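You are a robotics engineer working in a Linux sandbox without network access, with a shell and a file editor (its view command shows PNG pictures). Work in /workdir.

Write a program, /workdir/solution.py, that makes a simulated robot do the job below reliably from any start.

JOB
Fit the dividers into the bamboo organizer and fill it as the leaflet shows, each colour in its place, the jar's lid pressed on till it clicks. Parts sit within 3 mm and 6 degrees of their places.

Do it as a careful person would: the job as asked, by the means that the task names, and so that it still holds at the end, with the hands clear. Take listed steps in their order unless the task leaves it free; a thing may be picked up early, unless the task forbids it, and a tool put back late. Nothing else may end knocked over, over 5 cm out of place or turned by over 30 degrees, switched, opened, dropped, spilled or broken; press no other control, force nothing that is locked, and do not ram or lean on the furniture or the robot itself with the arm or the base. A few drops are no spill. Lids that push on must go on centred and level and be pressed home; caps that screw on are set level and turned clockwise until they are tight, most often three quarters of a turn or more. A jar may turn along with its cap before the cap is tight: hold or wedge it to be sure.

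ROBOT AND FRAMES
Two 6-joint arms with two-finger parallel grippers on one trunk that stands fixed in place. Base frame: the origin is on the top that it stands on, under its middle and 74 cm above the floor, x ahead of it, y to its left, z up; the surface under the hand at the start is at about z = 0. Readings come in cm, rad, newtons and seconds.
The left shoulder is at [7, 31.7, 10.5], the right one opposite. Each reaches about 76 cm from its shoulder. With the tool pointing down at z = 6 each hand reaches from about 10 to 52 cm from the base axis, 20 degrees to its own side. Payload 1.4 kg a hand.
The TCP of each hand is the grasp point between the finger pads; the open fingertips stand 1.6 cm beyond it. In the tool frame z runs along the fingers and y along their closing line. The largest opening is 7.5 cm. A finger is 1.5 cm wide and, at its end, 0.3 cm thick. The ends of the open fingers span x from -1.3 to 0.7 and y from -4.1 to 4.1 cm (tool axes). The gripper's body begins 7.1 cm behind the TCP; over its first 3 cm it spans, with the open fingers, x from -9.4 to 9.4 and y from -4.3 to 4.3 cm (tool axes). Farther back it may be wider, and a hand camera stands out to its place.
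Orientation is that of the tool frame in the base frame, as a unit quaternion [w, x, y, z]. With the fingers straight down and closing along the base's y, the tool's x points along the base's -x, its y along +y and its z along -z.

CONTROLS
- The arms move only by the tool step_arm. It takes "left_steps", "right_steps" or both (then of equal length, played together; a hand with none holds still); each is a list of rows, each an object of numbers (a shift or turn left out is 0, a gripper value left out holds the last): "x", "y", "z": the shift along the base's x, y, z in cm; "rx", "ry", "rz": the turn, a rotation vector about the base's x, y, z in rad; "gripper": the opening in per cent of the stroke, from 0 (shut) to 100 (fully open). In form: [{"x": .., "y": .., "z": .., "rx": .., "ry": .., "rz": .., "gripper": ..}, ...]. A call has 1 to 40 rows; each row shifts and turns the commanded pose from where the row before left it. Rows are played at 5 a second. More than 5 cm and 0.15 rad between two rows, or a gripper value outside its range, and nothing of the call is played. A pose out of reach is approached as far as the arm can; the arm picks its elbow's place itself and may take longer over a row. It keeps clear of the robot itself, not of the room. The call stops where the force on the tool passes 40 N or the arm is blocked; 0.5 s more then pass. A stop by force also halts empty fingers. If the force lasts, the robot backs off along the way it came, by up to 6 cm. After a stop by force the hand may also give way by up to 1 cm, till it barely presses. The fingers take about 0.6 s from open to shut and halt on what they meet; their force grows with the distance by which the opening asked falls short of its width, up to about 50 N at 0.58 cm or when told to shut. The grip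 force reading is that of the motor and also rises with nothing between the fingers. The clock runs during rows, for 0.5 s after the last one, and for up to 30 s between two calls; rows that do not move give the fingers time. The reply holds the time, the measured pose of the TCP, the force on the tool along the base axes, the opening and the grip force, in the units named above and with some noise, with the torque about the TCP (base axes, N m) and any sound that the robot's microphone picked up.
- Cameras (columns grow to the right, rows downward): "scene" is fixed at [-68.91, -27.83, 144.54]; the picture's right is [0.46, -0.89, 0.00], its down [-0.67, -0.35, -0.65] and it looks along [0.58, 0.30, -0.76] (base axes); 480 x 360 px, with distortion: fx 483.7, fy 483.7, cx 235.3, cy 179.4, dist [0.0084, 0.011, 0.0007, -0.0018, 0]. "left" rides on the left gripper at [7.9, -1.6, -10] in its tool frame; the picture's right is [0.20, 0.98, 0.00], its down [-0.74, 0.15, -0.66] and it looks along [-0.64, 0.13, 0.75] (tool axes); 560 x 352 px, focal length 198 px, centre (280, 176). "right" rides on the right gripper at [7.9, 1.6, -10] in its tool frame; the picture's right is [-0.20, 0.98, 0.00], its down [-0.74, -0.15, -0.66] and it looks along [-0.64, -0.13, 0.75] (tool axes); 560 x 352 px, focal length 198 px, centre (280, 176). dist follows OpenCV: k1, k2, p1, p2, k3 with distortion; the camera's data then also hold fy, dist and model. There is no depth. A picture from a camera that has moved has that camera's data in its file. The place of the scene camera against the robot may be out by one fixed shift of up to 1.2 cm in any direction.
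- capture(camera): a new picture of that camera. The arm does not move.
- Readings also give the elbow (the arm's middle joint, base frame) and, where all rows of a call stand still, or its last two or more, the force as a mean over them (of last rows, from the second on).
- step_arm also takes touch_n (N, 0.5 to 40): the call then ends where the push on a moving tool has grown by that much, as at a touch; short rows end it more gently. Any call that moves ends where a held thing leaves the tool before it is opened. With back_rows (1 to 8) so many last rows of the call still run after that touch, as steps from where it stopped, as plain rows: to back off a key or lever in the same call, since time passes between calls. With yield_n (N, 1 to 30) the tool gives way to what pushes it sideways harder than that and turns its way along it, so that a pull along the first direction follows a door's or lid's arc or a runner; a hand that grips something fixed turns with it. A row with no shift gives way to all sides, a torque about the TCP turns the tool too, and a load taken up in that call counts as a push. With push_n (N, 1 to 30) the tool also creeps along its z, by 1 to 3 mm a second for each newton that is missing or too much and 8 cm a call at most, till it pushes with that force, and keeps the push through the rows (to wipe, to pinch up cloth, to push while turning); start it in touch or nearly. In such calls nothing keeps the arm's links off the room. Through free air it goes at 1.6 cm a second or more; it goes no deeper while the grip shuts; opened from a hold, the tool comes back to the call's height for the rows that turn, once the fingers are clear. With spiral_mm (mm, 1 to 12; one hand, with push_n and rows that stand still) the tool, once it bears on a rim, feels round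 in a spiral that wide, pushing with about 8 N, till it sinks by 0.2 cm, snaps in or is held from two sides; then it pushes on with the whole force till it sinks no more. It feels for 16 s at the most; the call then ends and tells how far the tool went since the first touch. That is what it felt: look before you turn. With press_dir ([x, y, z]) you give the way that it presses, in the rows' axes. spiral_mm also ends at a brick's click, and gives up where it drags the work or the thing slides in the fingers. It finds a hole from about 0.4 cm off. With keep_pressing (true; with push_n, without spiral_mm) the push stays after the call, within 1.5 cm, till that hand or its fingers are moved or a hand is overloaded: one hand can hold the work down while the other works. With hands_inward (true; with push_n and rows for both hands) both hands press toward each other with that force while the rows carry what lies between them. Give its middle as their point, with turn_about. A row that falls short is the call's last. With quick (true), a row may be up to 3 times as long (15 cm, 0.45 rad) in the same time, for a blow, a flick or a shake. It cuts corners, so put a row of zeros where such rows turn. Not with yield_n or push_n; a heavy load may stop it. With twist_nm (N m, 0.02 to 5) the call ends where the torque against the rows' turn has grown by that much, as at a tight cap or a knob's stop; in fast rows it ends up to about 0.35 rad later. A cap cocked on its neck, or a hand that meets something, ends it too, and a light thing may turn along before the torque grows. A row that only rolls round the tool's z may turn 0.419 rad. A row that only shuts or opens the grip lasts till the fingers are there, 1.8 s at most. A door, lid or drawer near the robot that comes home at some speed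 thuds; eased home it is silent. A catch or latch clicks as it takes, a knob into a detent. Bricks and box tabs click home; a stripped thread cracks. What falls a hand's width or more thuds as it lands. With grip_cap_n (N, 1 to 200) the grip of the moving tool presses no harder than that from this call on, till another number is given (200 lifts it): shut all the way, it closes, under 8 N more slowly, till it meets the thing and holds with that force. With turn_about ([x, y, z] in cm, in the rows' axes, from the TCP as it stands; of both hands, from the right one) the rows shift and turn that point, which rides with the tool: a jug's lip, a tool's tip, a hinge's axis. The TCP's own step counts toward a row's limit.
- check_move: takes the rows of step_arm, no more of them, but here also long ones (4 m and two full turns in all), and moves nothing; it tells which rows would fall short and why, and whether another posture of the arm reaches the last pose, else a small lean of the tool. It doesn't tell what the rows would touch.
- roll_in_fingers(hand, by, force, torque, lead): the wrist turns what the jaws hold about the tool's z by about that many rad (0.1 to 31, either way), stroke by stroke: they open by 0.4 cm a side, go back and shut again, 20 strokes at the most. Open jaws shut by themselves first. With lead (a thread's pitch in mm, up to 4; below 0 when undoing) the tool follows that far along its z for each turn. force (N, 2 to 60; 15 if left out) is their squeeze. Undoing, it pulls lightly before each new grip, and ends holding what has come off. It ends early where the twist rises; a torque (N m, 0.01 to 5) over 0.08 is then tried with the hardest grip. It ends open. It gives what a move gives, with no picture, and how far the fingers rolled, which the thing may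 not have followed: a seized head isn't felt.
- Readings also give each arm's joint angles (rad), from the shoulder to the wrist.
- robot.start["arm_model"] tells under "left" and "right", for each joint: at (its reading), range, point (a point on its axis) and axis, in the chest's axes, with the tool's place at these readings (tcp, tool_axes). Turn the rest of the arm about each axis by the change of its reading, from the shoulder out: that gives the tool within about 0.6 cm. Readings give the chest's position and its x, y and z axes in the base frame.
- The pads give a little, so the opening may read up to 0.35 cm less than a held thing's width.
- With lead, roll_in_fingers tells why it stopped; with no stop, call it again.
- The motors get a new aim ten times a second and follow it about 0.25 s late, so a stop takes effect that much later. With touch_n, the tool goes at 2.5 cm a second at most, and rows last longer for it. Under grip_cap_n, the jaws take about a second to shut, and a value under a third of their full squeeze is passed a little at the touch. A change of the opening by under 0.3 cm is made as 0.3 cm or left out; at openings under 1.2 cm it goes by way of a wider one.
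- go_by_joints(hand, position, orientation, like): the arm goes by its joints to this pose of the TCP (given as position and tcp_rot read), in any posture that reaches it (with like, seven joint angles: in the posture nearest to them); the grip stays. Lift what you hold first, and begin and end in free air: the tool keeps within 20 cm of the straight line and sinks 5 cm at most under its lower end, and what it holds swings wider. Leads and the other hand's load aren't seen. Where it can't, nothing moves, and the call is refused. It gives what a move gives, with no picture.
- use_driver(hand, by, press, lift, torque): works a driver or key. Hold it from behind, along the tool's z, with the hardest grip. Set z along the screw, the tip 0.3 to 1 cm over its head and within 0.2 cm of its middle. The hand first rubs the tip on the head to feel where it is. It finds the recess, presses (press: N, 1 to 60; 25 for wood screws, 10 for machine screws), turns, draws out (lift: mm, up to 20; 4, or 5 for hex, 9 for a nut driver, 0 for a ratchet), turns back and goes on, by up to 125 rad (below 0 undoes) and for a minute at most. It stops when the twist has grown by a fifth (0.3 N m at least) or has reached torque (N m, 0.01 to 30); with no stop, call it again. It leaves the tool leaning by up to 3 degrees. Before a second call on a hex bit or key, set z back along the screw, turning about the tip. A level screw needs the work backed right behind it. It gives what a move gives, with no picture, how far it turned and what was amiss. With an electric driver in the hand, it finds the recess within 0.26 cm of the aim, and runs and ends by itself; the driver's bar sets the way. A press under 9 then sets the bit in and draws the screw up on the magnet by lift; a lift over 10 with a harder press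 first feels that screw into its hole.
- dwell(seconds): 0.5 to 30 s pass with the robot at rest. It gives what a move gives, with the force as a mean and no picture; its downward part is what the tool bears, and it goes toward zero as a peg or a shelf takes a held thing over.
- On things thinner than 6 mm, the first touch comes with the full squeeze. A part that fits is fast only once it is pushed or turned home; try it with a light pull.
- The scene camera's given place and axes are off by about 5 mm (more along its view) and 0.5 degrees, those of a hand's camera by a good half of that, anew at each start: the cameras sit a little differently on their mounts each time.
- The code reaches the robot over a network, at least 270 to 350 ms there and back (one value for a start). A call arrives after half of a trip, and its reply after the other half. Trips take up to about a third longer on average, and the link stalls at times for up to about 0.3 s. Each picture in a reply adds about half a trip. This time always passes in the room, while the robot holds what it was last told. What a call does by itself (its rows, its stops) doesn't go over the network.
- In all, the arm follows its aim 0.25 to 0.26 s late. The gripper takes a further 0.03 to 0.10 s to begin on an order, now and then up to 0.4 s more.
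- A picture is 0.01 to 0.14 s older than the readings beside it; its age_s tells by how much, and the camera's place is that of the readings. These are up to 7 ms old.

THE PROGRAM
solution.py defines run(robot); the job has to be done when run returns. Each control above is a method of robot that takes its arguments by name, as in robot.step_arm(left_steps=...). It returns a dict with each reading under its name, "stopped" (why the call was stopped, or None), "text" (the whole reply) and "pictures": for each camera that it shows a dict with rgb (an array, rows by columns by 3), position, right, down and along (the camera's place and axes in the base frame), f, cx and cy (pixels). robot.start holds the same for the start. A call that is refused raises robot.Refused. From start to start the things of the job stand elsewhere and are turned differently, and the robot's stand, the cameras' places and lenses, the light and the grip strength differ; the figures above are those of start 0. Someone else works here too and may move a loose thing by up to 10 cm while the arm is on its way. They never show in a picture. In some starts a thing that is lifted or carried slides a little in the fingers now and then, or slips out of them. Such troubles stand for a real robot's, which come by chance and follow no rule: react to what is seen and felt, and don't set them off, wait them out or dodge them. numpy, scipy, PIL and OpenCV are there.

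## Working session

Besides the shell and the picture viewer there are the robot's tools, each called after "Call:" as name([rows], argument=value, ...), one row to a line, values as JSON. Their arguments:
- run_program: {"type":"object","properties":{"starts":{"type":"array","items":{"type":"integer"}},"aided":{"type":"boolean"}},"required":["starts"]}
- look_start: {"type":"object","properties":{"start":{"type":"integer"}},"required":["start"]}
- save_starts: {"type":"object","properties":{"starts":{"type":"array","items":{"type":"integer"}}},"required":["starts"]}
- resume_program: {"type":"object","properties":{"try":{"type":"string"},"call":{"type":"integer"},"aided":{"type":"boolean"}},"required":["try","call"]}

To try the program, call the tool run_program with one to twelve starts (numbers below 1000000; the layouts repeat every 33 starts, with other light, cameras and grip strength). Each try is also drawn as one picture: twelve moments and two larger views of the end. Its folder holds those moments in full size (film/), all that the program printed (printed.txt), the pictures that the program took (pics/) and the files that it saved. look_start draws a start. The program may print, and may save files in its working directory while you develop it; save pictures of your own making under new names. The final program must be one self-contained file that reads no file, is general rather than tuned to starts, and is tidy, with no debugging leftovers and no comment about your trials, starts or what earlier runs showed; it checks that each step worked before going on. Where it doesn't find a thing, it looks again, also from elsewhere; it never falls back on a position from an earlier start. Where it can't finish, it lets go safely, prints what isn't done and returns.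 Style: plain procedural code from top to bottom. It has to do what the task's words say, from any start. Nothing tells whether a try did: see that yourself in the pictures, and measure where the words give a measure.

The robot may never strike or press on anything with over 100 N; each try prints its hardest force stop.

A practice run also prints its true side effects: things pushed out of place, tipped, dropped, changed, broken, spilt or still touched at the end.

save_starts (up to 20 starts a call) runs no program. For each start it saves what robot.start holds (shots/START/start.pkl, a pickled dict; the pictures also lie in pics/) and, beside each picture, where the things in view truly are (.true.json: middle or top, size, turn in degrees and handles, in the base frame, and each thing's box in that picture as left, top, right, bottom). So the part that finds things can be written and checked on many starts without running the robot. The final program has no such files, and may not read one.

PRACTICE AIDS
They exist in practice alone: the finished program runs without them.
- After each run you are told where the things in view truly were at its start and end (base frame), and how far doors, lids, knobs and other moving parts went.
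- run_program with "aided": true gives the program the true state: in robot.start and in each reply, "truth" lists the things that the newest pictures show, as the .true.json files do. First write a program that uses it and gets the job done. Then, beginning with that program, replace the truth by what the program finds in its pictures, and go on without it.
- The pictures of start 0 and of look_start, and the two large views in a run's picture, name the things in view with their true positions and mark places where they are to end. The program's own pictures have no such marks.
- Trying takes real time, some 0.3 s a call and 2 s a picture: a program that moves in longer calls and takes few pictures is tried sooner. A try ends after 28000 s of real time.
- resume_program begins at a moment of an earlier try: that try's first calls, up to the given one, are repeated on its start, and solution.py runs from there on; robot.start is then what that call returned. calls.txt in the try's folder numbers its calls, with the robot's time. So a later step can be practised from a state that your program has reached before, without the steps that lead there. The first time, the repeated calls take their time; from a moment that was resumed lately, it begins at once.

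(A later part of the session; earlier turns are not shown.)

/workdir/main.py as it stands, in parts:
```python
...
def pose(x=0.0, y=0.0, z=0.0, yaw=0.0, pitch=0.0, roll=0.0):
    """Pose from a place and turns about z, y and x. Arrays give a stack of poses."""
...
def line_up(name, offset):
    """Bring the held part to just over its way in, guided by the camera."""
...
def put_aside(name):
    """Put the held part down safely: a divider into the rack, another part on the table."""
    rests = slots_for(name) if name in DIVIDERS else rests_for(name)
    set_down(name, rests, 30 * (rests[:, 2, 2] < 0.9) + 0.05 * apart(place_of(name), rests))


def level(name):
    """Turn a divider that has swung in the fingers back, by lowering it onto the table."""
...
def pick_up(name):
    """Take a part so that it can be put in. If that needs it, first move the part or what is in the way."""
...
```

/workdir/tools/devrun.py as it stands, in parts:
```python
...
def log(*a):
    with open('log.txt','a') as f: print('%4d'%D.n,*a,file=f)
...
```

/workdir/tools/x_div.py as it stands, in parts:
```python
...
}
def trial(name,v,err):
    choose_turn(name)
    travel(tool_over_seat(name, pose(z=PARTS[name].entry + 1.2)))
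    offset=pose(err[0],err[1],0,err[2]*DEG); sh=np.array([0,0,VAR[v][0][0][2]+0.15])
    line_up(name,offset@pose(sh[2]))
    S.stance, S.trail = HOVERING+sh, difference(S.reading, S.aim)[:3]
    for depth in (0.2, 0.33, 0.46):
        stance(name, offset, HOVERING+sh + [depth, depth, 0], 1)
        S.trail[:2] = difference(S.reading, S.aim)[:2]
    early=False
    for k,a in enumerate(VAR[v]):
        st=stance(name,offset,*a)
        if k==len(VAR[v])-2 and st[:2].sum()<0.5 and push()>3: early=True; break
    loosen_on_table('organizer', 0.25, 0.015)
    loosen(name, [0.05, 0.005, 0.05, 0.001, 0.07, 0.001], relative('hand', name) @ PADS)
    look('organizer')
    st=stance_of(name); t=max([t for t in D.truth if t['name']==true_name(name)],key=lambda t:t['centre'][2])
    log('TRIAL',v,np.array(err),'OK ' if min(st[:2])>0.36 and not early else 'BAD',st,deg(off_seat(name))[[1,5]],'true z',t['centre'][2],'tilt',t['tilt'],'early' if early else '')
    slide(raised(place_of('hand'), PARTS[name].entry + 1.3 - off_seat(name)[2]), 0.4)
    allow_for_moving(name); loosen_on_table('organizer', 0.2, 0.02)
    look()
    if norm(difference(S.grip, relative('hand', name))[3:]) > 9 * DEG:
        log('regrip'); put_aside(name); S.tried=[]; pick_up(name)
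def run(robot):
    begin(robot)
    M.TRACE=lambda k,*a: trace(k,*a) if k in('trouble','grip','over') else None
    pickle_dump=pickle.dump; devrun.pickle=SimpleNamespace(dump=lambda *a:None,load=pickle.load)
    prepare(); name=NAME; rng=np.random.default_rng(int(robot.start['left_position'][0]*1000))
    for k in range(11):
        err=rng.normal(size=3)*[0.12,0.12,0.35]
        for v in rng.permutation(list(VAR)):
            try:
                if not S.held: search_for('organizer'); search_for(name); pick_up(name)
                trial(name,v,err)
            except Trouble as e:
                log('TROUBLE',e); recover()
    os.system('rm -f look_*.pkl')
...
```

Call:
run_program(starts=[66,37,56,75,80,38], aided=true)

```text
start 66: the program ran to its end; ended at 1420 s after 960 calls; force stops 0; side effects: divider long2 is still touched; picture: runs/039_start66/film.png
truly, at the start (base frame, cm): bamboo organizer middle [37.6, 23.8, 2.3], turned -140.0 degrees; long divider middle [54.5, 43.6, 2.5], turned -116.0 degrees; long divider middle [51.4, 45.1, 2.5], turned -116.0 degrees; cross divider middle [48.4, 46.6, 2.5], turned -116.0 degrees; cross divider middle [45.3, 48.2, 2.5], turned -116.0 degrees; short divider middle [42.3, 49.7, 2.5], turned -116.0 degrees; red nail polish middle [23.8, 16.1, 4.0], turned -125.0 degrees; teal nail polish middle [16.8, 20.5, 4.0], turned -149.0 degrees; yellow nail polish middle [16.3, 12.1, 4.0], turned -99.0 degrees; blue nail polish middle [5.7, 14.2, 4.0], turned -109.0 degrees; lipstick stand middle [34.3, -2.1, 2.7], turned -130.0 degrees; pink lipstick middle [30.7, 9.7, 3.6], turned -105.0 degrees; orange lipstick middle [33.2, 4.3, 3.6], turned -163.0 degrees; purple lipstick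 middle [24.0, 9.4, 3.6], turned -108.0 degrees; cotton swab jar middle [14.4, -2.9, 3.5], turned -101.0 degrees; jar lid middle [25.6, -10.8, 0.7], turned -157.0 degrees
truly, at the end (base frame, cm): bamboo organizer middle [35.4, 26.5, 2.3], turned 163.0 degrees; long divider middle [54.6, 43.7, 2.5], turned -116.0 degrees; long divider middle [36.1, 29.8, 8.2], turned 164.0 degrees; cross divider middle [48.5, 46.7, 2.5], turned -116.0 degrees; cross divider middle [45.5, 48.2, 2.5], turned -116.0 degrees; short divider middle [42.4, 49.7, 2.5], turned -116.0 degrees; red nail polish middle [23.8, 16.1, 4.0], turned -125.0 degrees; teal nail polish middle [16.8, 20.5, 4.0], turned -149.0 degrees; yellow nail polish middle [16.3, 12.1, 4.0], turned -99.0 degrees; blue nail polish middle [5.7, 14.2, 4.0], turned -109.0 degrees; lipstick stand middle [34.3, -2.1, 2.7], turned -130.0 degrees; pink lipstick middle [30.7, 9.7, 3.6], turned -105.0 degrees; orange lipstick middle [33.2, 4.3, 3.6], turned -163.0 degrees; purple lipstick middle [24.0, 9.4, 3.6], turned -108.0 degrees; jar lid middle [25.6, -10.8, 0.7], turned -157.0 degrees; cactus middle [29.3, -44.9, 8.1], turned -135.0 degrees

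start 37: the program ran to its end; ended at 1192 s after 863 calls; force stops 0; side effects: divider long2 is still touched; picture: runs/039_start37/film.png
truly, at the start (base frame, cm): bamboo organizer middle [45.5, 9.2, 2.3], turned 173.0 degrees; long divider middle [73.6, -1.6, 2.5], turned 175.0 degrees; long divider middle [73.9, 1.8, 2.5], turned 175.0 degrees; cross divider middle [74.1, 5.1, 2.5], turned 175.0 degrees; cross divider middle [74.4, 8.5, 2.5], turned 175.0 degrees; short divider middle [74.7, 11.9, 2.5], turned 175.0 degrees; red nail polish middle [34.9, 27.2, 4.0], turned 178.0 degrees; teal nail polish middle [28.5, 25.1, 4.0], turned -154.0 degrees; yellow nail polish middle [20.5, 23.9, 4.0], turned -143.0 degrees; blue nail polish middle [13.3, 15.8, 4.0], turned -178.0 degrees; lipstick stand middle [25.7, 3.4, 2.7], turned -176.0 degrees; pink lipstick middle [28.9, 18.9, 3.6], turned -158.0 degrees; orange lipstick middle [23.9, 14.5, 3.6], turned 167.0 degrees; purple lipstick middle [24.9, 10.2, 3.6], turned 179.0 degrees; cotton swab jar middle [7.6, 8.9, 3.5], turned -158.0 degrees; jar lid middle [22.8, -7.7, 0.7], turned -164.0 degrees
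truly, at the end (base frame, cm): bamboo organizer middle [40.2, 11.8, 2.3], turned 117.0 degrees; long divider middle [59.2, 7.5, 2.5], turned 157.0 degrees; long divider middle [42.9, 14.0, 10.4], turned 118.0 degrees; cross divider middle [61.5, 13.9, 2.5], turned 158.0 degrees; cross divider middle [62.7, 17.0, 2.5], turned 158.0 degrees; short divider middle [64.0, 20.2, 2.5], turned 158.0 degrees; red nail polish middle [34.9, 27.2, 4.0], turned 178.0 degrees; teal nail polish middle [28.5, 25.1, 4.0], turned -154.0 degrees; yellow nail polish middle [20.5, 23.9, 4.0], turned -143.0 degrees; blue nail polish middle [13.3, 15.8, 4.0], turned -178.0 degrees; lipstick stand middle [25.7, 3.4, 2.7], turned -176.0 degrees; pink lipstick middle [28.6, 19.4, 3.6], turned -159.0 degrees; orange lipstick middle [23.9, 14.5, 3.6], turned 167.0 degrees; purple lipstick middle [24.9, 10.2, 3.6], turned 179.0 degrees; cotton swab jar middle [7.6, 8.9, 3.5], turned -158.0 degrees; jar lid middle [22.8, -7.7, 0.7], turned -164.0 degrees

start 56: the program ran to its end; ended at 1056 s after 762 calls; force stops 0; side effects: divider long2 is still touched; picture: runs/039_start56/film.png
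truly, at the start (base frame, cm): bamboo organizer middle [37.8, 25.4, 2.3], turned -150.0 degrees; long divider middle [56.8, 40.5, 2.5], turned -158.0 degrees; long divider middle [55.5, 43.7, 2.5], turned -158.0 degrees; cross divider middle [54.2, 46.8, 2.5], turned -158.0 degrees; cross divider middle [52.9, 49.9, 2.5], turned -158.0 degrees; short divider middle [51.6, 53.1, 2.5], turned -158.0 degrees; red nail polish middle [17.4, 21.9, 4.0], turned -112.0 degrees; teal nail polish middle [23.0, 16.1, 4.0], turned -160.0 degrees; yellow nail polish middle [12.1, 24.5, 4.0], turned -130.0 degrees; blue nail polish middle [10.2, 4.0, 4.0], turned -135.0 degrees; lipstick stand middle [30.6, 3.2, 2.7], turned -104.0 degrees; pink lipstick middle [44.4, 11.2, 3.6], turned -118.0 degrees; orange lipstick middle [21.1, 10.0, 3.6], turned -155.0 degrees; purple lipstick middle [13.8, 8.3, 3.6], turned -146.0 degrees; cotton swab jar middle [14.6, -4.3, 3.5], turned -146.0 degrees; jar lid middle [27.6, -12.0, 0.7], turned -149.0 degrees
truly, at the end (base frame, cm): bamboo organizer middle [34.3, 28.1, 2.3], turned 165.0 degrees; long divider middle [56.8, 40.5, 2.5], turned -158.0 degrees; long divider middle [34.9, 31.7, 8.1], turned 167.0 degrees; cross divider middle [54.2, 46.8, 2.5], turned -158.0 degrees; cross divider middle [52.9, 49.9, 2.5], turned -158.0 degrees; short divider middle [51.6, 53.1, 2.5], turned -158.0 degrees; red nail polish middle [17.4, 21.9, 4.0], turned -112.0 degrees; yellow nail polish middle [12.1, 24.5, 4.0], turned -130.0 degrees; lipstick stand middle [30.6, 3.2, 2.7], turned -104.0 degrees; pink lipstick middle [44.4, 11.2, 3.6], turned -118.0 degrees; cotton swab jar middle [14.6, -4.3, 3.5], turned -146.0 degrees; jar lid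 middle [27.6, -12.0, 0.7], turned -149.0 degrees; cactus middle [29.3, -44.9, 8.1], turned -135.0 degrees; divider rack middle [54.2, 46.8, 0.9], turned -158.0 degrees; leaflet middle [61.0, 2.3, 13.3], turned -149.0 degrees

start 75: the program ran to its end; ended at 1276 s after 838 calls; force stops 0; side effects: divider long2 is still touched; picture: runs/039_start75/film.png
truly, at the start (base frame, cm): bamboo organizer middle [39.3, 23.9, 2.3], turned -139.0 degrees; long divider middle [61.1, 37.4, 2.5], turned -114.0 degrees; long divider middle [58.0, 38.8, 2.5], turned -114.0 degrees; cross divider middle [54.9, 40.2, 2.5], turned -114.0 degrees; cross divider middle [51.8, 41.6, 2.5], turned -114.0 degrees; short divider middle [48.7, 43.0, 2.5], turned -114.0 degrees; red nail polish middle [23.7, 29.4, 4.0], turned -125.0 degrees; teal nail polish middle [17.9, 18.0, 4.0], turned -123.0 degrees; yellow nail polish middle [6.2, 15.4, 4.0], turned -135.0 degrees; blue nail polish middle [16.4, 10.1, 4.0], turned -118.0 degrees; lipstick stand middle [29.9, 4.8, 2.7], turned -154.0 degrees; pink lipstick middle [23.0, 13.2, 3.6], turned -125.0 degrees; orange lipstick middle [24.6, 8.7, 3.6], turned -133.0 degrees; purple lipstick middle [13.8, 15.1, 3.6], turned -152.0 degrees; cotton swab jar middle [15.5, -2.6, 3.5], turned -158.0 degrees; jar lid middle [35.2, -10.9, 0.7], turned -101.0 degrees
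truly, at the end (base frame, cm): bamboo organizer middle [35.7, 27.6, 2.3], turned 153.0 degrees; long divider middle [57.3, 35.3, 2.5], turned -125.0 degrees; long divider middle [36.4, 30.6, 10.3], turned 154.0 degrees; cross divider middle [51.5, 39.3, 2.5], turned -125.0 degrees; cross divider middle [49.1, 41.0, 2.5], turned -125.0 degrees; short divider middle [46.1, 43.1, 2.5], turned -125.0 degrees; red nail polish middle [22.7, 30.0, 4.0], turned -127.0 degrees; teal nail polish middle [17.9, 18.0, 4.0], turned -123.0 degrees; yellow nail polish middle [6.2, 15.4, 4.0], turned -135.0 degrees; blue nail polish middle [16.4, 10.1, 4.0], turned -118.0 degrees; lipstick stand middle [29.9, 4.8, 2.7], turned -154.0 degrees; pink lipstick middle [23.0, 13.2, 3.6], turned -125.0 degrees; orange lipstick middle [24.6, 8.7, 3.6], turned -133.0 degrees; purple lipstick middle [13.8, 15.1, 3.6], turned -152.0 degrees; cotton swab jar middle [15.5, -2.6, 3.5], turned -158.0 degrees; jar lid middle [35.2, -10.9, 0.7], turned -101.0 degrees

start 80: the program ran to its end; ended at 1186 s after 803 calls; force stops 0; side effects: divider long2 is still touched; picture: runs/039_start80/film.png
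truly, at the start (base frame, cm): bamboo organizer middle [45.8, 4.0, 2.3], turned 175.0 degrees; long divider middle [76.9, -2.7, 2.5], turned -164.0 degrees; long divider middle [76.0, 0.5, 2.5], turned -164.0 degrees; cross divider middle [75.1, 3.8, 2.5], turned -164.0 degrees; cross divider middle [74.1, 7.1, 2.5], turned -164.0 degrees; short divider middle [73.2, 10.4, 2.5], turned -164.0 degrees; red nail polish middle [32.1, 26.5, 4.0], turned -171.0 degrees; teal nail polish middle [30.4, 16.9, 4.0], turned 179.0 degrees; yellow nail polish middle [21.6, 19.3, 4.0], turned 179.0 degrees; blue nail polish middle [15.5, 18.0, 4.0], turned -168.0 degrees; lipstick stand middle [25.7, -0.6, 2.7], turned -172.0 degrees; pink lipstick middle [41.6, 18.1, 3.6], turned 172.0 degrees; orange lipstick middle [36.1, 20.0, 3.6], turned 159.0 degrees; purple lipstick middle [23.6, 13.1, 3.6], turned -142.0 degrees; cotton swab jar middle [9.8, 8.9, 3.5], turned -176.0 degrees; jar lid middle [17.3, 9.9, 0.7], turned 168.0 degrees
truly, at the end (base frame, cm): bamboo organizer middle [41.2, 5.3, 2.3], turned 111.0 degrees; long divider middle [58.5, 5.6, 2.5], turned 161.0 degrees; long divider middle [45.0, 6.9, 20.0], turned 113.0 degrees; cross divider middle [60.7, 12.0, 2.5], turned 161.0 degrees; cross divider middle [61.8, 15.2, 2.5], turned 161.0 degrees; short divider middle [62.9, 18.6, 2.5], turned 161.0 degrees; red nail polish middle [32.1, 26.5, 4.0], turned -171.0 degrees; teal nail polish middle [30.4, 16.9, 4.0], turned 179.0 degrees; yellow nail polish middle [21.6, 19.3, 4.0], turned 179.0 degrees; blue nail polish middle [15.5, 18.0, 4.0], turned -168.0 degrees; pink lipstick middle [41.3, 18.6, 3.6], turned 169.0 degrees; orange lipstick middle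 [36.1, 20.0, 3.6], turned 159.0 degrees; purple lipstick middle [23.6, 13.1, 3.6], turned -142.0 degrees; cotton swab jar middle [9.8, 8.9, 3.5], turned -176.0 degrees; jar lid middle [17.3, 9.9, 0.7], turned 168.0 degrees; leaflet middle [43.5, -20.1, 13.3], turned 173.0 degrees

start 38: the program ran to its end; ended at 1229 s after 892 calls; force stops 0; side effects: divider long2 is still touched; picture: runs/039_start38/film.png
truly, at the start (base frame, cm): bamboo organizer middle [49.3, 5.3, 2.3], turned 166.0 degrees; long divider middle [74.0, -1.2, 2.5], turned 156.0 degrees; long divider middle [75.4, 1.9, 2.5], turned 156.0 degrees; cross divider middle [76.8, 5.0, 2.5], turned 156.0 degrees; cross divider middle [78.2, 8.1, 2.5], turned 156.0 degrees; short divider middle [79.6, 11.2, 2.5], turned 156.0 degrees; red nail polish middle [32.2, 9.3, 4.0], turned -175.0 degrees; teal nail polish middle [30.8, 16.2, 4.0], turned 169.0 degrees; yellow nail polish middle [33.5, 24.2, 4.0], turned 159.0 degrees; blue nail polish middle [16.5, 14.9, 4.0], turned -145.0 degrees; lipstick stand middle [28.4, -4.7, 2.7], turned 153.0 degrees; pink lipstick middle [33.6, 3.4, 3.6], turned 148.0 degrees; orange lipstick middle [27.7, 10.1, 3.6], turned 173.0 degrees; purple lipstick middle [21.6, 12.2, 3.6], turned 155.0 degrees; cotton swab jar middle [17.2, 2.8, 3.5], turned 165.0 degrees; jar lid middle [15.1, -7.4, 0.7], turned -171.0 degrees
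truly, at the end (base frame, cm): bamboo organizer middle [44.8, 1.3, 2.3], turned 100.0 degrees; long divider middle [58.6, 12.1, 2.5], turned 166.0 degrees; long divider middle [47.8, 1.7, 7.6], turned 100.0 degrees; cross divider middle [59.9, 18.7, 2.5], turned 168.0 degrees; cross divider middle [60.8, 22.2, 2.5], turned 167.0 degrees; short divider middle [61.5, 25.4, 2.5], turned 167.0 degrees; red nail polish middle [32.2, 9.3, 4.0], turned -175.0 degrees; teal nail polish middle [30.8, 16.2, 4.0], turned 169.0 degrees; yellow nail polish middle [33.5, 24.2, 4.0], turned 159.0 degrees; blue nail polish middle [16.5, 14.9, 4.0], turned -145.0 degrees; lipstick stand middle [28.4, -4.7, 2.7], turned 153.0 degrees; pink lipstick middle [33.6, 3.4, 3.6], turned 148.0 degrees; orange lipstick middle [27.7, 10.1, 3.6], turned 173.0 degrees; purple lipstick middle [21.6, 12.2, 3.6], turned 155.0 degrees; cotton swab jar middle [17.2, 2.8, 3.5], turned 165.0 degrees; leaflet middle [57.8, -28.4, 13.3], turned -175.0 degrees
```

```bash
cd /workdir; for d in runs/039_*; do echo -n "$d "; for v in 0 1 2; do echo -n "v$v $(grep "TRIAL $v" $d/log.txt | grep -c OK)/$(grep -c "TRIAL $v" $d/log.txt)  "; done; echo "regrip $(grep -c regrip $d/log.txt) trouble $(grep -c TROUBLE $d/log.txt)"; done; grep -h TRIAL runs/039_*/log.txt | grep BAD | sort -k3,3 -s | cut -c6-150; grep -h TROUBLE runs/039_*/log.txt | cut -c6-100 | sort | uniq -c
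```

```text
runs/039_start37 v0 4/11  v1 5/11  v2 5/11  regrip 6 trouble 7
runs/039_start38 v0 8/11  v1 7/11  v2 10/11  regrip 0 trouble 0
runs/039_start56 v0 6/11  v1 8/11  v2 7/11  regrip 3 trouble 3
runs/039_start66 v0 8/11  v1 8/11  v2 9/11  regrip 3 trouble 1
runs/039_start75 v0 7/11  v1 8/11  v2 9/11  regrip 29 trouble 29
runs/039_start80 v0 1/9  v1 3/9  v2 3/9  regrip 14 trouble 20
TRIAL 0 [0.06 0.12 0.31] BAD [ 1.88 -0.17 -0.43] [-0.28  0.37] true z 5.8 tilt 5 
TRIAL 0 [ 0.1  -0.07 -0.08] BAD [ 0.5  -0.14  0.22] [-0.21  0.3 ] true z 6.5 tilt 0 early
TRIAL 0 [-0.08  0.11 -0.37] BAD [ 1.43 -0.45 -0.58] [-0.21 -0.45] true z 5.9 tilt 4 
TRIAL 0 [ 0.13 -0.01 -0.08] BAD [0.34 1.07 0.24] [-0.31  0.65] true z 6.1 tilt 3 
TRIAL 0 [-0.01 -0.   -0.31] BAD [ 0.62 -0.34  0.14] [-0.43 -0.37] true z 6.3 tilt 2 early
TRIAL 0 [ 0.23 -0.1   0.09] BAD [0.07 1.78 0.63] [-0.35  0.85] true z 5.7 tilt 6 
TRIAL 0 [-0.03  0.08 -0.36] BAD [ 2.17 -0.27 -0.38] [-0.13 -0.05] true z 5.7 tilt 5 
TRIAL 0 [ 0.14  0.21 -0.16] BAD [ 0.49 -0.27 -0.39] [ 0.22 -0.64] true z 6.4 tilt 1 early
TRIAL 0 [-0.19 -0.08  0.52] BAD [ 0.94 -0.03 -0.42] [-0.24  1.08] true z 6.2 tilt 3 
TRIAL 0 [-0.16 -0.22 -0.16] BAD [ 0.73 -0.16 -0.44] [-0.17  0.54] true z 6.3 tilt 2 
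TRIAL 0 [-0.34 -0.05 -0.54] BAD [ 1.91 -0.18 -0.99] [-0.34 -0.38] true z 5.9 tilt 4 
TRIAL 0 [ 0.   -0.02 -0.17] BAD [ 0.55  0.09 -0.18] [-0.21  0.42] true z 6.5 tilt 0 
TRIAL 0 [-0.15 -0.09 -0.1 ] BAD [ 1.55 -0.09 -0.48] [-0.17  0.4 ] true z 5.9 tilt 4 
TRIAL 0 [0.02 0.08 0.08] BAD [ 0.58 -0.15 -0.27] [-0.15  0.48] true z 6.5 tilt 1 early
TRIAL 0 [-0.12 -0.09 -0.01] BAD [ 0.55 -0.09 -0.08] [-0.24  0.48] true z 6.5 tilt 0 early
TRIAL 0 [-0.12  0.4   0.37] BAD [ 0.56 -0.3  -0.26] [0.4  0.37] true z 6.6 tilt 0 early
TRIAL 0 [-0.15 -0.09 -0.1 ] BAD [ 2.14 -0.26 -0.58] [-0.26  0.27] true z 5.8 tilt 5 
TRIAL 0 [-0.12 -0.09 -0.01] BAD [ 1.82  0.04 -0.45] [-0.25  0.43] true z 5.9 tilt 4 
TRIAL 0 [-0.05 -0.14  0.47] BAD [ 1.69 -0.21 -0.34] [-0.18  0.92] true z 5.8 tilt 4 
TRIAL 0 [ 0.05 -0.04  0.21] BAD [1.42 0.17 0.25] [-0.27  0.36] true z 6.2 tilt 2 
TRIAL 0 [-0.09 -0.11 -0.11] BAD [ 1.79 -0.   -0.2 ] [-0.2   0.21] true z 5.9 tilt 4 
TRIAL 0 [ 0.04 -0.02  0.18] BAD [ 2.13 -0.12 -0.23] [-0.25  0.75] true z 5.8 tilt 5 
TRIAL 0 [-0.03 -0.01  0.6 ] BAD [ 0.99 -0.27 -0.61] [-0.5   0.75] true z 6.2 tilt 2 
TRIAL 0 [ 0.1   0.05 -0.32] BAD [0.5  0.1  0.02] [-0.21  0.39] true z 6.5 tilt 1 
TRIAL 0 [ 0.14  0.01 -0.47] BAD [ 2.05 -0.15 -0.04] [ 0.13 -0.2 ] true z 5.6 tilt 6 
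TRIAL 0 [ 0.11 -0.08  0.17] BAD [ 1.21  0.   -0.27] [-0.23  0.69] true z 6.1 tilt 3 
TRIAL 0 [ 0.01  0.18 -0.  ] BAD [ 1.58 -0.16 -0.27] [-0.16  0.22] true z 5.8 tilt 5 
TRIAL 0 [-0.02 -0.13 -0.31] BAD [ 0.6  -0.16 -0.05] [-0.38  0.12] true z 6.3 tilt 2 early
TRIAL 0 [ 0.09 -0.05  0.44] BAD [ 0.84 -0.01 -0.29] [-0.47  0.88] true z 6.3 tilt 2 
TRIAL 0 [-0.01  0.02  0.27] BAD [0.45 0.05 0.08] [-0.34  0.94] true z 6.5 tilt 1 
TRIAL 1 [ 0.1  -0.07 -0.08] BAD [0.13 1.67 0.64] [-0.4   0.64] true z 5.8 tilt 5 
TRIAL 1 [-0.02  0.03  0.06] BAD [ 0.9   0.04 -0.35] [-0.35 -0.36] true z 6.1 tilt 3 
TRIAL 1 [-0.09  0.07 -0.31] BAD [ 2.05 -0.51 -0.58] [-0.24 -0.01] true z 5.8 tilt 5 
TRIAL 1 [ 0.13 -0.01 -0.08] BAD [0.36 1.56 0.65] [-0.45  0.45] true z 5.8 tilt 5 
TRIAL 1 [0.05 0.26 0.03] BAD [0.11 1.33 0.61] [-0.21  0.9 ] true z 6.0 tilt 3 
TRIAL 1 [ 0.23 -0.1   0.09] BAD [ 1.75 -0.76 -0.54] [-0.7  -0.23] true z 5.8 tilt 5 
TRIAL 1 [ 0.14  0.21 -0.16] BAD [0.02 1.32 0.36] [0.12 0.63] true z 5.9 tilt 4 
TRIAL 1 [-0.31 -0.02  0.24] BAD [ 0.83  0.04 -0.29] [-0.15  0.66] true z 6.2 tilt 2 
TRIAL 1 [-0.04  0.05 -0.  ] BAD [ 0.75 -0.17 -0.22] [-0.14  0.21] true z 6.3 tilt 2 
TRIAL 1 [-0.16 -0.22 -0.16] BAD [ 0.15 -0.14 -0.08] [-0.47  0.63] true z 6.6 tilt 1 early
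TRIAL 1 [-0.12  0.4   0.37] BAD [ 1.7  -0.27 -0.73] [0.27 0.9 ] true z 6.0 tilt 4 
TRIAL 1 [-0.15 -0.09 -0.1 ] BAD [ 1.47 -0.   -0.82] [-0.2  -0.04] true z 5.9 tilt 4 
TRIAL 1 [-0.03 -0.3   0.17] BAD [ 0.58  0.1  -0.08] [-0.31  0.74] true z 6.5 tilt 0 
TRIAL 1 [-0.34 -0.05 -0.54] BAD [ 2.79 -0.4  -0.61] [-0.13  0.12] true z 5.5 tilt 6 
TRIAL 1 [ 0.16 -0.16 -0.13] BAD [0.34 1.89 0.67] [-0.46  0.47] true z 5.7 tilt 6 
TRIAL 1 [-0.12 -0.09 -0.01] BAD [ 2.26 -0.23 -0.46] [-0.24  0.3 ] true z 5.8 tilt 5 
TRIAL 1 [-0.05 -0.14  0.47] BAD [ 2.24 -0.26 -0.38] [-0.25  1.01] true z 5.6 tilt 6 
TRIAL 1 [-0.1  -0.01  0.47] BAD [ 2.17 -0.2   0.03] [-0.2   0.61] true z 5.7 tilt 5 
TRIAL 1 [0.13 0.28 0.1 ] BAD [ 0.67  0.05 -0.47] [0.2  0.09] true z 6.5 tilt 2 
TRIAL 1 [ 0.1   0.05 -0.32] BAD [ 1.21 -0.21 -0.11] [-0.25  0.14] true z 6.0 tilt 4 
TRIAL 1 [ 0.14  0.01 -0.47] BAD [ 1.8  -0.33 -0.2 ] [-0.3 -0.3] true z 5.8 tilt 5 
TRIAL 1 [-0.04  0.04 -0.09] BAD [ 1.83 -0.36 -0.34] [-0.12  0.61] true z 5.7 tilt 5 
TRIAL 1 [-0.02 -0.13 -0.31] BAD [ 0.49 -0.38 -0.04] [-0.51  0.29] true z 6.4 tilt 1 early
TRIAL 1 [ 0.09 -0.05  0.44] BAD [ 1.84 -0.1   0.15] [-0.2  1. ] true z 5.6 tilt 5 
TRIAL 1 [-0.01  0.02  0.27] BAD [0.35 1.32 0.22] [-0.35  1.14] true z 5.8 tilt 5 
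TRIAL 2 [ 0.1  -0.07 -0.08] BAD [0.4  0.13 0.11] [-0.28  0.84] true z 6.5 tilt 0 
TRIAL 2 [-0.09  0.07 -0.31] BAD [ 2.13 -0.58 -0.74] [-0.46 -0.34] true z 5.7 tilt 6 
TRIAL 2 [-0.01 -0.   -0.31] BAD [ 1.42 -0.3  -0.46] [-0.72 -0.97] true z 6.0 tilt 4 
TRIAL 2 [ 0.23 -0.1   0.09] BAD [ 1.06 -0.67 -0.13] [-0.63  0.12] true z 6.2 tilt 3 early
TRIAL 2 [-0.03  0.08 -0.36] BAD [ 1.78 -0.33 -0.68] [-0.31  0.66] true z 5.8 tilt 5 
TRIAL 2 [0.03 0.1  0.15] BAD [ 2.4  -0.34 -0.28] [-0.22  0.7 ] true z 5.7 tilt 5 
TRIAL 2 [-0.31 -0.02  0.24] BAD [ 0.61 -0.09 -1.07] [-0.29 -0.76] true z 6.3 tilt 2 
TRIAL 2 [ 0.16 -0.16 -0.13] BAD [0.05 2.   0.64] [-0.38  0.54] true z 5.7 tilt 6 
TRIAL 2 [-0.15 -0.09 -0.1 ] BAD [ 1.79 -0.15 -0.98] [-0.43  0.06] true z 5.8 tilt 5 
TRIAL 2 [-0.12 -0.09 -0.01] BAD [ 2.47 -0.32 -1.  ] [-0.14  0.86] true z 5.6 tilt 6 
TRIAL 2 [-0.03 -0.3   0.17] BAD [ 0.58  0.12 -0.12] [-0.2   0.63] true z 6.5 tilt 0 
TRIAL 2 [-0.12  0.4   0.37] BAD [ 2.05 -0.38 -0.58] [0.38 0.35] true z 5.8 tilt 4 
TRIAL 2 [0.02 0.08 0.08] BAD [ 0.67 -0.01 -0.12] [-0.28  0.48] true z 6.5 tilt 1 
TRIAL 2 [-0.05 -0.14  0.47] BAD [ 1.72 -0.26 -0.22] [-0.21  1.15] true z 5.9 tilt 4 
TRIAL 2 [0.13 0.28 0.1 ] BAD [ 2.11 -0.11 -0.05] [0.3  0.34] true z 5.7 tilt 5 
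TRIAL 2 [-0.03 -0.01  0.6 ] BAD [ 1.62 -0.58 -0.67] [-0.43  1.02] true z 6.0 tilt 4 
TRIAL 2 [ 0.1   0.05 -0.32] BAD [ 1.8  -0.28 -0.16] [-0.49 -0.35] true z 5.8 tilt 5 
TRIAL 2 [ 0.11 -0.08  0.17] BAD [ 2.16 -0.19  0.  ] [-0.19  1.37] true z 5.5 tilt 6 
TRIAL 2 [-0.04  0.04 -0.09] BAD [ 1.53 -0.3  -0.55] [-0.45  0.33] true z 5.8 tilt 5 
TRIAL 2 [-0.02 -0.13 -0.31] BAD [ 2.12 -0.19 -0.13] [-0.54  0.15] true z 5.6 tilt 6 
TRIAL 2 [-0.01  0.02  0.27] BAD [0.27 1.58 0.57] [-0.25  0.92] true z 5.8 tilt 5 
      1 TROUBLE arrange the grip on the rack does not suit any more at ['arrange', 'drag', 'reach_for']
      6 TROUBLE the first long divider cannot be put in as it is held
      1 TROUBLE the first long divider cannot be set down
     52 TROUBLE the first long divider cannot be set down as it is held
```

```bash
cd /workdir; cat > tools/bstat.py <<'EOF'
import sys,re,glob,numpy as np
np.set_printoptions(precision=2,suppress=True,linewidth=200)
R=[]
for run in sys.argv[1:]:
  for d in sorted(glob.glob(f'/workdir/runs/{run}_*')):
    r=[]
    for l in open(d+'/log.txt'):
        if 'TRIAL' in l:
            x=[float(a) for a in re.findall(r'-?\d+\.?\d*',l)]; r.append([x[1],'OK' in l,*x[2:10]])
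    r=np.array(r); R.append(r); ok=r[:,1]==1
    print(d[-8:],' '.join('v%d %d/%d'%(v,r[r[:,0]==v,1].sum(),(r[:,0]==v).sum()) for v in np.unique(r[:,0])),'| OK err',r[ok,2:5].mean(0),'after',r[ok,7:10].mean(0),'| BAD err',r[~ok,2:5].mean(0),'after',r[~ok,7:10].mean(0))
R=np.vstack(R); ok=R[:,1]==1
print(' '.join('v%d %d/%d'%(v,R[R[:,0]==v,1].sum(),(R[:,0]==v).sum()) for v in np.unique(R[:,0])))
for k,n in((2,'x'),(3,'y'),(4,'yaw')):
    o=np.argsort(R[:,k]); print(n,['%.2f:%.2f'%(R[i,k].mean(),R[i,1].mean()) for i in np.array_split(o,6)])
e=R[:,3]-R[:,4]*.18; o=np.argsort(e); print('other end y',['%.2f:%.2f'%(e[i].mean(),R[i,1].mean()) for i in np.array_split(o,6)])
e=R[:,3]+R[:,4]*.18; o=np.argsort(e); print('lead end y',['%.2f:%.2f'%(e[i].mean(),R[i,1].mean()) for i in np.array_split(o,6)])
EOF
python3 tools/bstat.py 039; grep -B14 -m3 'BAD' runs/039_start80/log.txt | cut -c1-140
```

```text
_start37 v0 4/11 v1 5/11 v2 5/11 | OK err [ 0.01  0.1  -0.05] after [ 0.32 -0.09  0.33] | BAD err [ 0.05  0.02 -0.1 ] after [-0.1  -0.36  0.19]
_start38 v0 8/11 v1 7/11 v2 10/11 | OK err [-0.07 -0.01  0.01] after [0.01 0.   0.08] | BAD err [-0.11 -0.01  0.04] after [-0.32 -0.14  0.29]
_start56 v0 6/11 v1 8/11 v2 7/11 | OK err [-0.04  0.01 -0.04] after [ 0.06 -0.06  0.16] | BAD err [-0.09 -0.07 -0.03] after [-0.42 -0.21  0.42]
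_start66 v0 8/11 v1 8/11 v2 9/11 | OK err [-0.04 -0.04 -0.05] after [ 0.24 -0.14  0.27] | BAD err [-0.1   0.05  0.  ] after [-0.3  -0.11  0.35]
_start75 v0 7/11 v1 8/11 v2 9/11 | OK err [-0.    0.03  0.07] after [ 0.39 -0.04  0.13] | BAD err [ 0.   -0.    0.26] after [-0.18 -0.12  0.6 ]
_start80 v0 1/9 v1 3/9 v2 3/9 | OK err [0.04 0.04 0.09] after [ 0.42 -0.02  0.22] | BAD err [ 0.04 -0.01  0.01] after [-0.13 -0.31  0.51]
v0 34/64 v1 39/64 v2 43/64
x ['-0.21:0.56', '-0.10:0.72', '-0.04:0.62', '0.00:0.56', '0.07:0.62', '0.15:0.53']
y ['-0.17:0.50', '-0.07:0.41', '-0.02:0.78', '0.01:0.69', '0.07:0.62', '0.22:0.62']
yaw ['-0.38:0.47', '-0.15:0.72', '-0.07:0.62', '0.05:0.59', '0.18:0.75', '0.40:0.47']
other end y ['-0.19:0.59', '-0.09:0.44', '-0.03:0.59', '0.03:0.81', '0.08:0.59', '0.23:0.59']
lead end y ['-0.19:0.59', '-0.07:0.34', '-0.03:0.78', '0.02:0.59', '0.07:0.66', '0.24:0.66']
 131   st [ 0.53 -0.82  0.01] -0.13 [-1.1  0.5  0.6]
 132   st [ 0.71 -0.58  0.27] -0.14 [ 1.1 -1.2 -1.1]
 133   st [ 0.71 -0.1   0.2 ] -0.05 [-0.7  1.  -0.4]
 134   st [0.79 0.35 0.21] -0.11 [-0.2  0.4 -0.1]
 135   st [1.13 1.07 0.22] -0.07 [-0.4 -0.2 -0.2]
 136 TRIAL 1 [-0.03 -0.01  0.6 ] OK  [1.11 1.03 0.58] [-0.07  0.16] true z 5.5 tilt 0 
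 151 over first long divider [-0.3  -0.07  5.23 -0.09  4.16  0.88] None
 152   st [-0.26 -1.68 -0.33] 0.02 [-1.7  0.8 -0.3]
 153   st [-0.18 -1.49 -0.14] 0.07 [ 0.8 -0.1  0.1]
 154   st [-0.16 -1.44 -0.13] 0.06 [ 0.2  0.9 -0.3]
 155   st [ 0.27 -1.01 -0.15] 0.03 [ 0.1 -0.1  0.2]
 156   st [ 0.53 -0.6   0.14] -0.02 [ 0.7 -1.1 -0.1]
 157   st [ 0.43 -0.14  0.07] -0.18 [-1.3  0.4  0.2]
 158   st [ 0.86  0.11 -0.49] -0.35 [-0.1  1.5  5.3]
 159 TRIAL 0 [-0.03 -0.01  0.6 ] BAD [ 0.99 -0.27 -0.61] [-0.5   0.75] true z 6.2 tilt 2 
 173 over first long divider [-0.42 -0.05  5.22 -0.04  4.1   0.47] None
 174   st [-0.24 -1.66 -0.37] 0.0 [-0.2 -0.3 -0.2]
 175   st [-0.02 -1.37 -0.24] 0.12 [ 0.8 -0.7  0.6]
 176   st [ 0.15 -1.17 -0.21] 0.03 [-0.2  0.4 -0.2]
 177   st [ 0.55 -0.8  -0.39] -0.07 [ 0.  -0.6  0.1]
 178   st [ 0.71 -0.6  -0.16] -0.11 [-1.8  1.6 -0.8]
 179   st [ 0.81 -0.56  0.1 ] -0.22 [ 1.3 -1.   0.9]
 180   st [ 0.61 -0.4  -0.  ] -0.23 [-2.   1.1  3.6]
 181   st [ 0.71 -0.19 -0.38] -0.33 [-2.2  1.5  2.9]
 182   st [ 0.95  0.35 -0.38] -0.32 [-0.7  1.2  4.1]
 183 TRIAL 2 [-0.03 -0.01  0.6 ] BAD [ 1.62 -0.58 -0.67] [-0.43  1.02] true z 6.0 tilt 4 
 196 over first long divider [-0.11  0.04  5.15 -0.09  3.66 -0.4 ] None
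 197   st [-0.28 -1.54 -0.  ] 0.11 [-0.1  0.2 -0.2]
 198   st [-0.19 -1.42 -0.02] 0.12 [ 0.2  0.  -0.2]
 199   st [ 0.   -1.19 -0.03] 0.06 [-1.2 -0.2  0.1]
 200   st [ 0.35 -0.88 -0.12] 0.05 [-0.1 -0.2  0.5]
 201   st [ 0.71 -0.47  0.23] 0.02 [ 1.9 -2.1 -0.5]
 202   st [0.61 0.04 0.2 ] -0.05 [-0.7  1.3 -0.4]
 203   st [0.67 0.33 0.06] -0.0 [-1.9  3.5  9.5]
 204 TRUE inhand first long divider [0.26 0.63 0.39] tilt 1 (0) op 0.31
 204 TRIAL 0 [ 0.1   0.05 -0.32] BAD [0.5  0.1  0.02] [-0.21  0.39] true z 6.5 tilt 1 
```

```bash
cd /workdir; python3 - <<'EOF'
s=open('tools/x_div.py').read()
a=s.index('VAR={'); b=s.index('def trial')
s=s[:a]+'''def mir(v): return [((a[0][1],a[0][0],-a[0][2]),a[1],*([a[2][::-1]] if len(a)>2 else []),*a[3:]) for a in v]
VAR={
3:[((0.6,-0.8,-0.2),4),((0.65,-0.6,0.2),3),((0.7,-0.5,0.55),12,(0.4,0.4)),((0.8,0.1,0.7),5),((0.9,0.55,1.2),14,(0,0.5)),((1.3,1.35,1.2),8,(0,0.3))],
4:mir([((0.6,-0.8,-0.2),4),((0.65,-0.6,0.25),3),((0.8,0.45,0.45),10,(0,0.15)),((1.3,1.35,0.4),8,(0,0.3))]),
5:mir([((0.6,-0.8,-0.3),4),((0.65,-0.6,0.2),3),((0.7,-0.5,0.55),20,(0.5,0.5),2),((0.8,0.2,0.5),5),((0.9,0.6,0.45),20,(0,0.55),2),((1.3,1.35,0.4),8,(0,0.3))]),
6:mir([((0.7,-0.8,-0.6),4),((0.75,-0.6,0.1),3),((0.8,-0.5,0.55),24,(0.55,0.55),2),((0.8,0.2,0.5),5),((0.9,0.6,0.45),20,(0,0.55),2),((1.3,1.35,0.4),8,(0,0.3))]),
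}
'''+s[b:]
s=s.replace('''sh=np.array([0,0,VAR[v][0][0][2]+0.15])
    line_up(name,offset@pose(sh[2]))
    S.stance, S.trail = HOVERING+sh,''','''f=VAR[v][0][0]; H=M.HOVERING=np.array([-0.35,-1.75,f[2]] if f[0]>0 else [-1.75,-0.35,f[2]])
    line_up(name,offset)
    S.stance, S.trail = H,''').replace('HOVERING+sh +','H +')
s=s.replace("log('regrip'); put_aside(name); S.tried=[]; pick_up(name)","log('regrip'); level(name)").replace('range(11)','range(9)')
open('tools/x_div.py','w').write(s)
EOF
cp tools/x_div.py solution.py; sed -n '/^def trial/,/^def run/p' solution.py
```

```text
def trial(name,v,err):
    choose_turn(name)
    travel(tool_over_seat(name, pose(z=PARTS[name].entry + 1.2)))
    offset=pose(err[0],err[1],0,err[2]*DEG); f=VAR[v][0][0]; H=M.HOVERING=np.array([-0.35,-1.75,f[2]] if f[0]>0 else [-1.75,-0.35,f[2]])
    line_up(name,offset)
    S.stance, S.trail = H, difference(S.reading, S.aim)[:3]
    for depth in (0.2, 0.33, 0.46):
        stance(name, offset, H + [depth, depth, 0], 1)
        S.trail[:2] = difference(S.reading, S.aim)[:2]
    early=False
    for k,a in enumerate(VAR[v]):
        st=stance(name,offset,*a)
        if k==len(VAR[v])-2 and st[:2].sum()<0.5 and push()>3: early=True; break
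    loosen_on_table('organizer', 0.25, 0.015)
    loosen(name, [0.05, 0.005, 0.05, 0.001, 0.07, 0.001], relative('hand', name) @ PADS)
    look('organizer')
    st=stance_of(name); t=max([t for t in D.truth if t['name']==true_name(name)],key=lambda t:t['centre'][2])
    log('TRIAL',v,np.array(err),'OK ' if min(st[:2])>0.36 and not early else 'BAD',st,deg(off_seat(name))[[1,5]],'true z',t['centre'][2],'tilt',t['tilt'],'early' if early else '')
    slide(raised(place_of('hand'), PARTS[name].entry + 1.3 - off_seat(name)[2]), 0.4)
    allow_for_moving(name); loosen_on_table('organizer', 0.2, 0.02)
    look()
    if norm(difference(S.grip, relative('hand', name))[3:]) > 9 * DEG:
        log('regrip'); level(name)
def run(robot):
```

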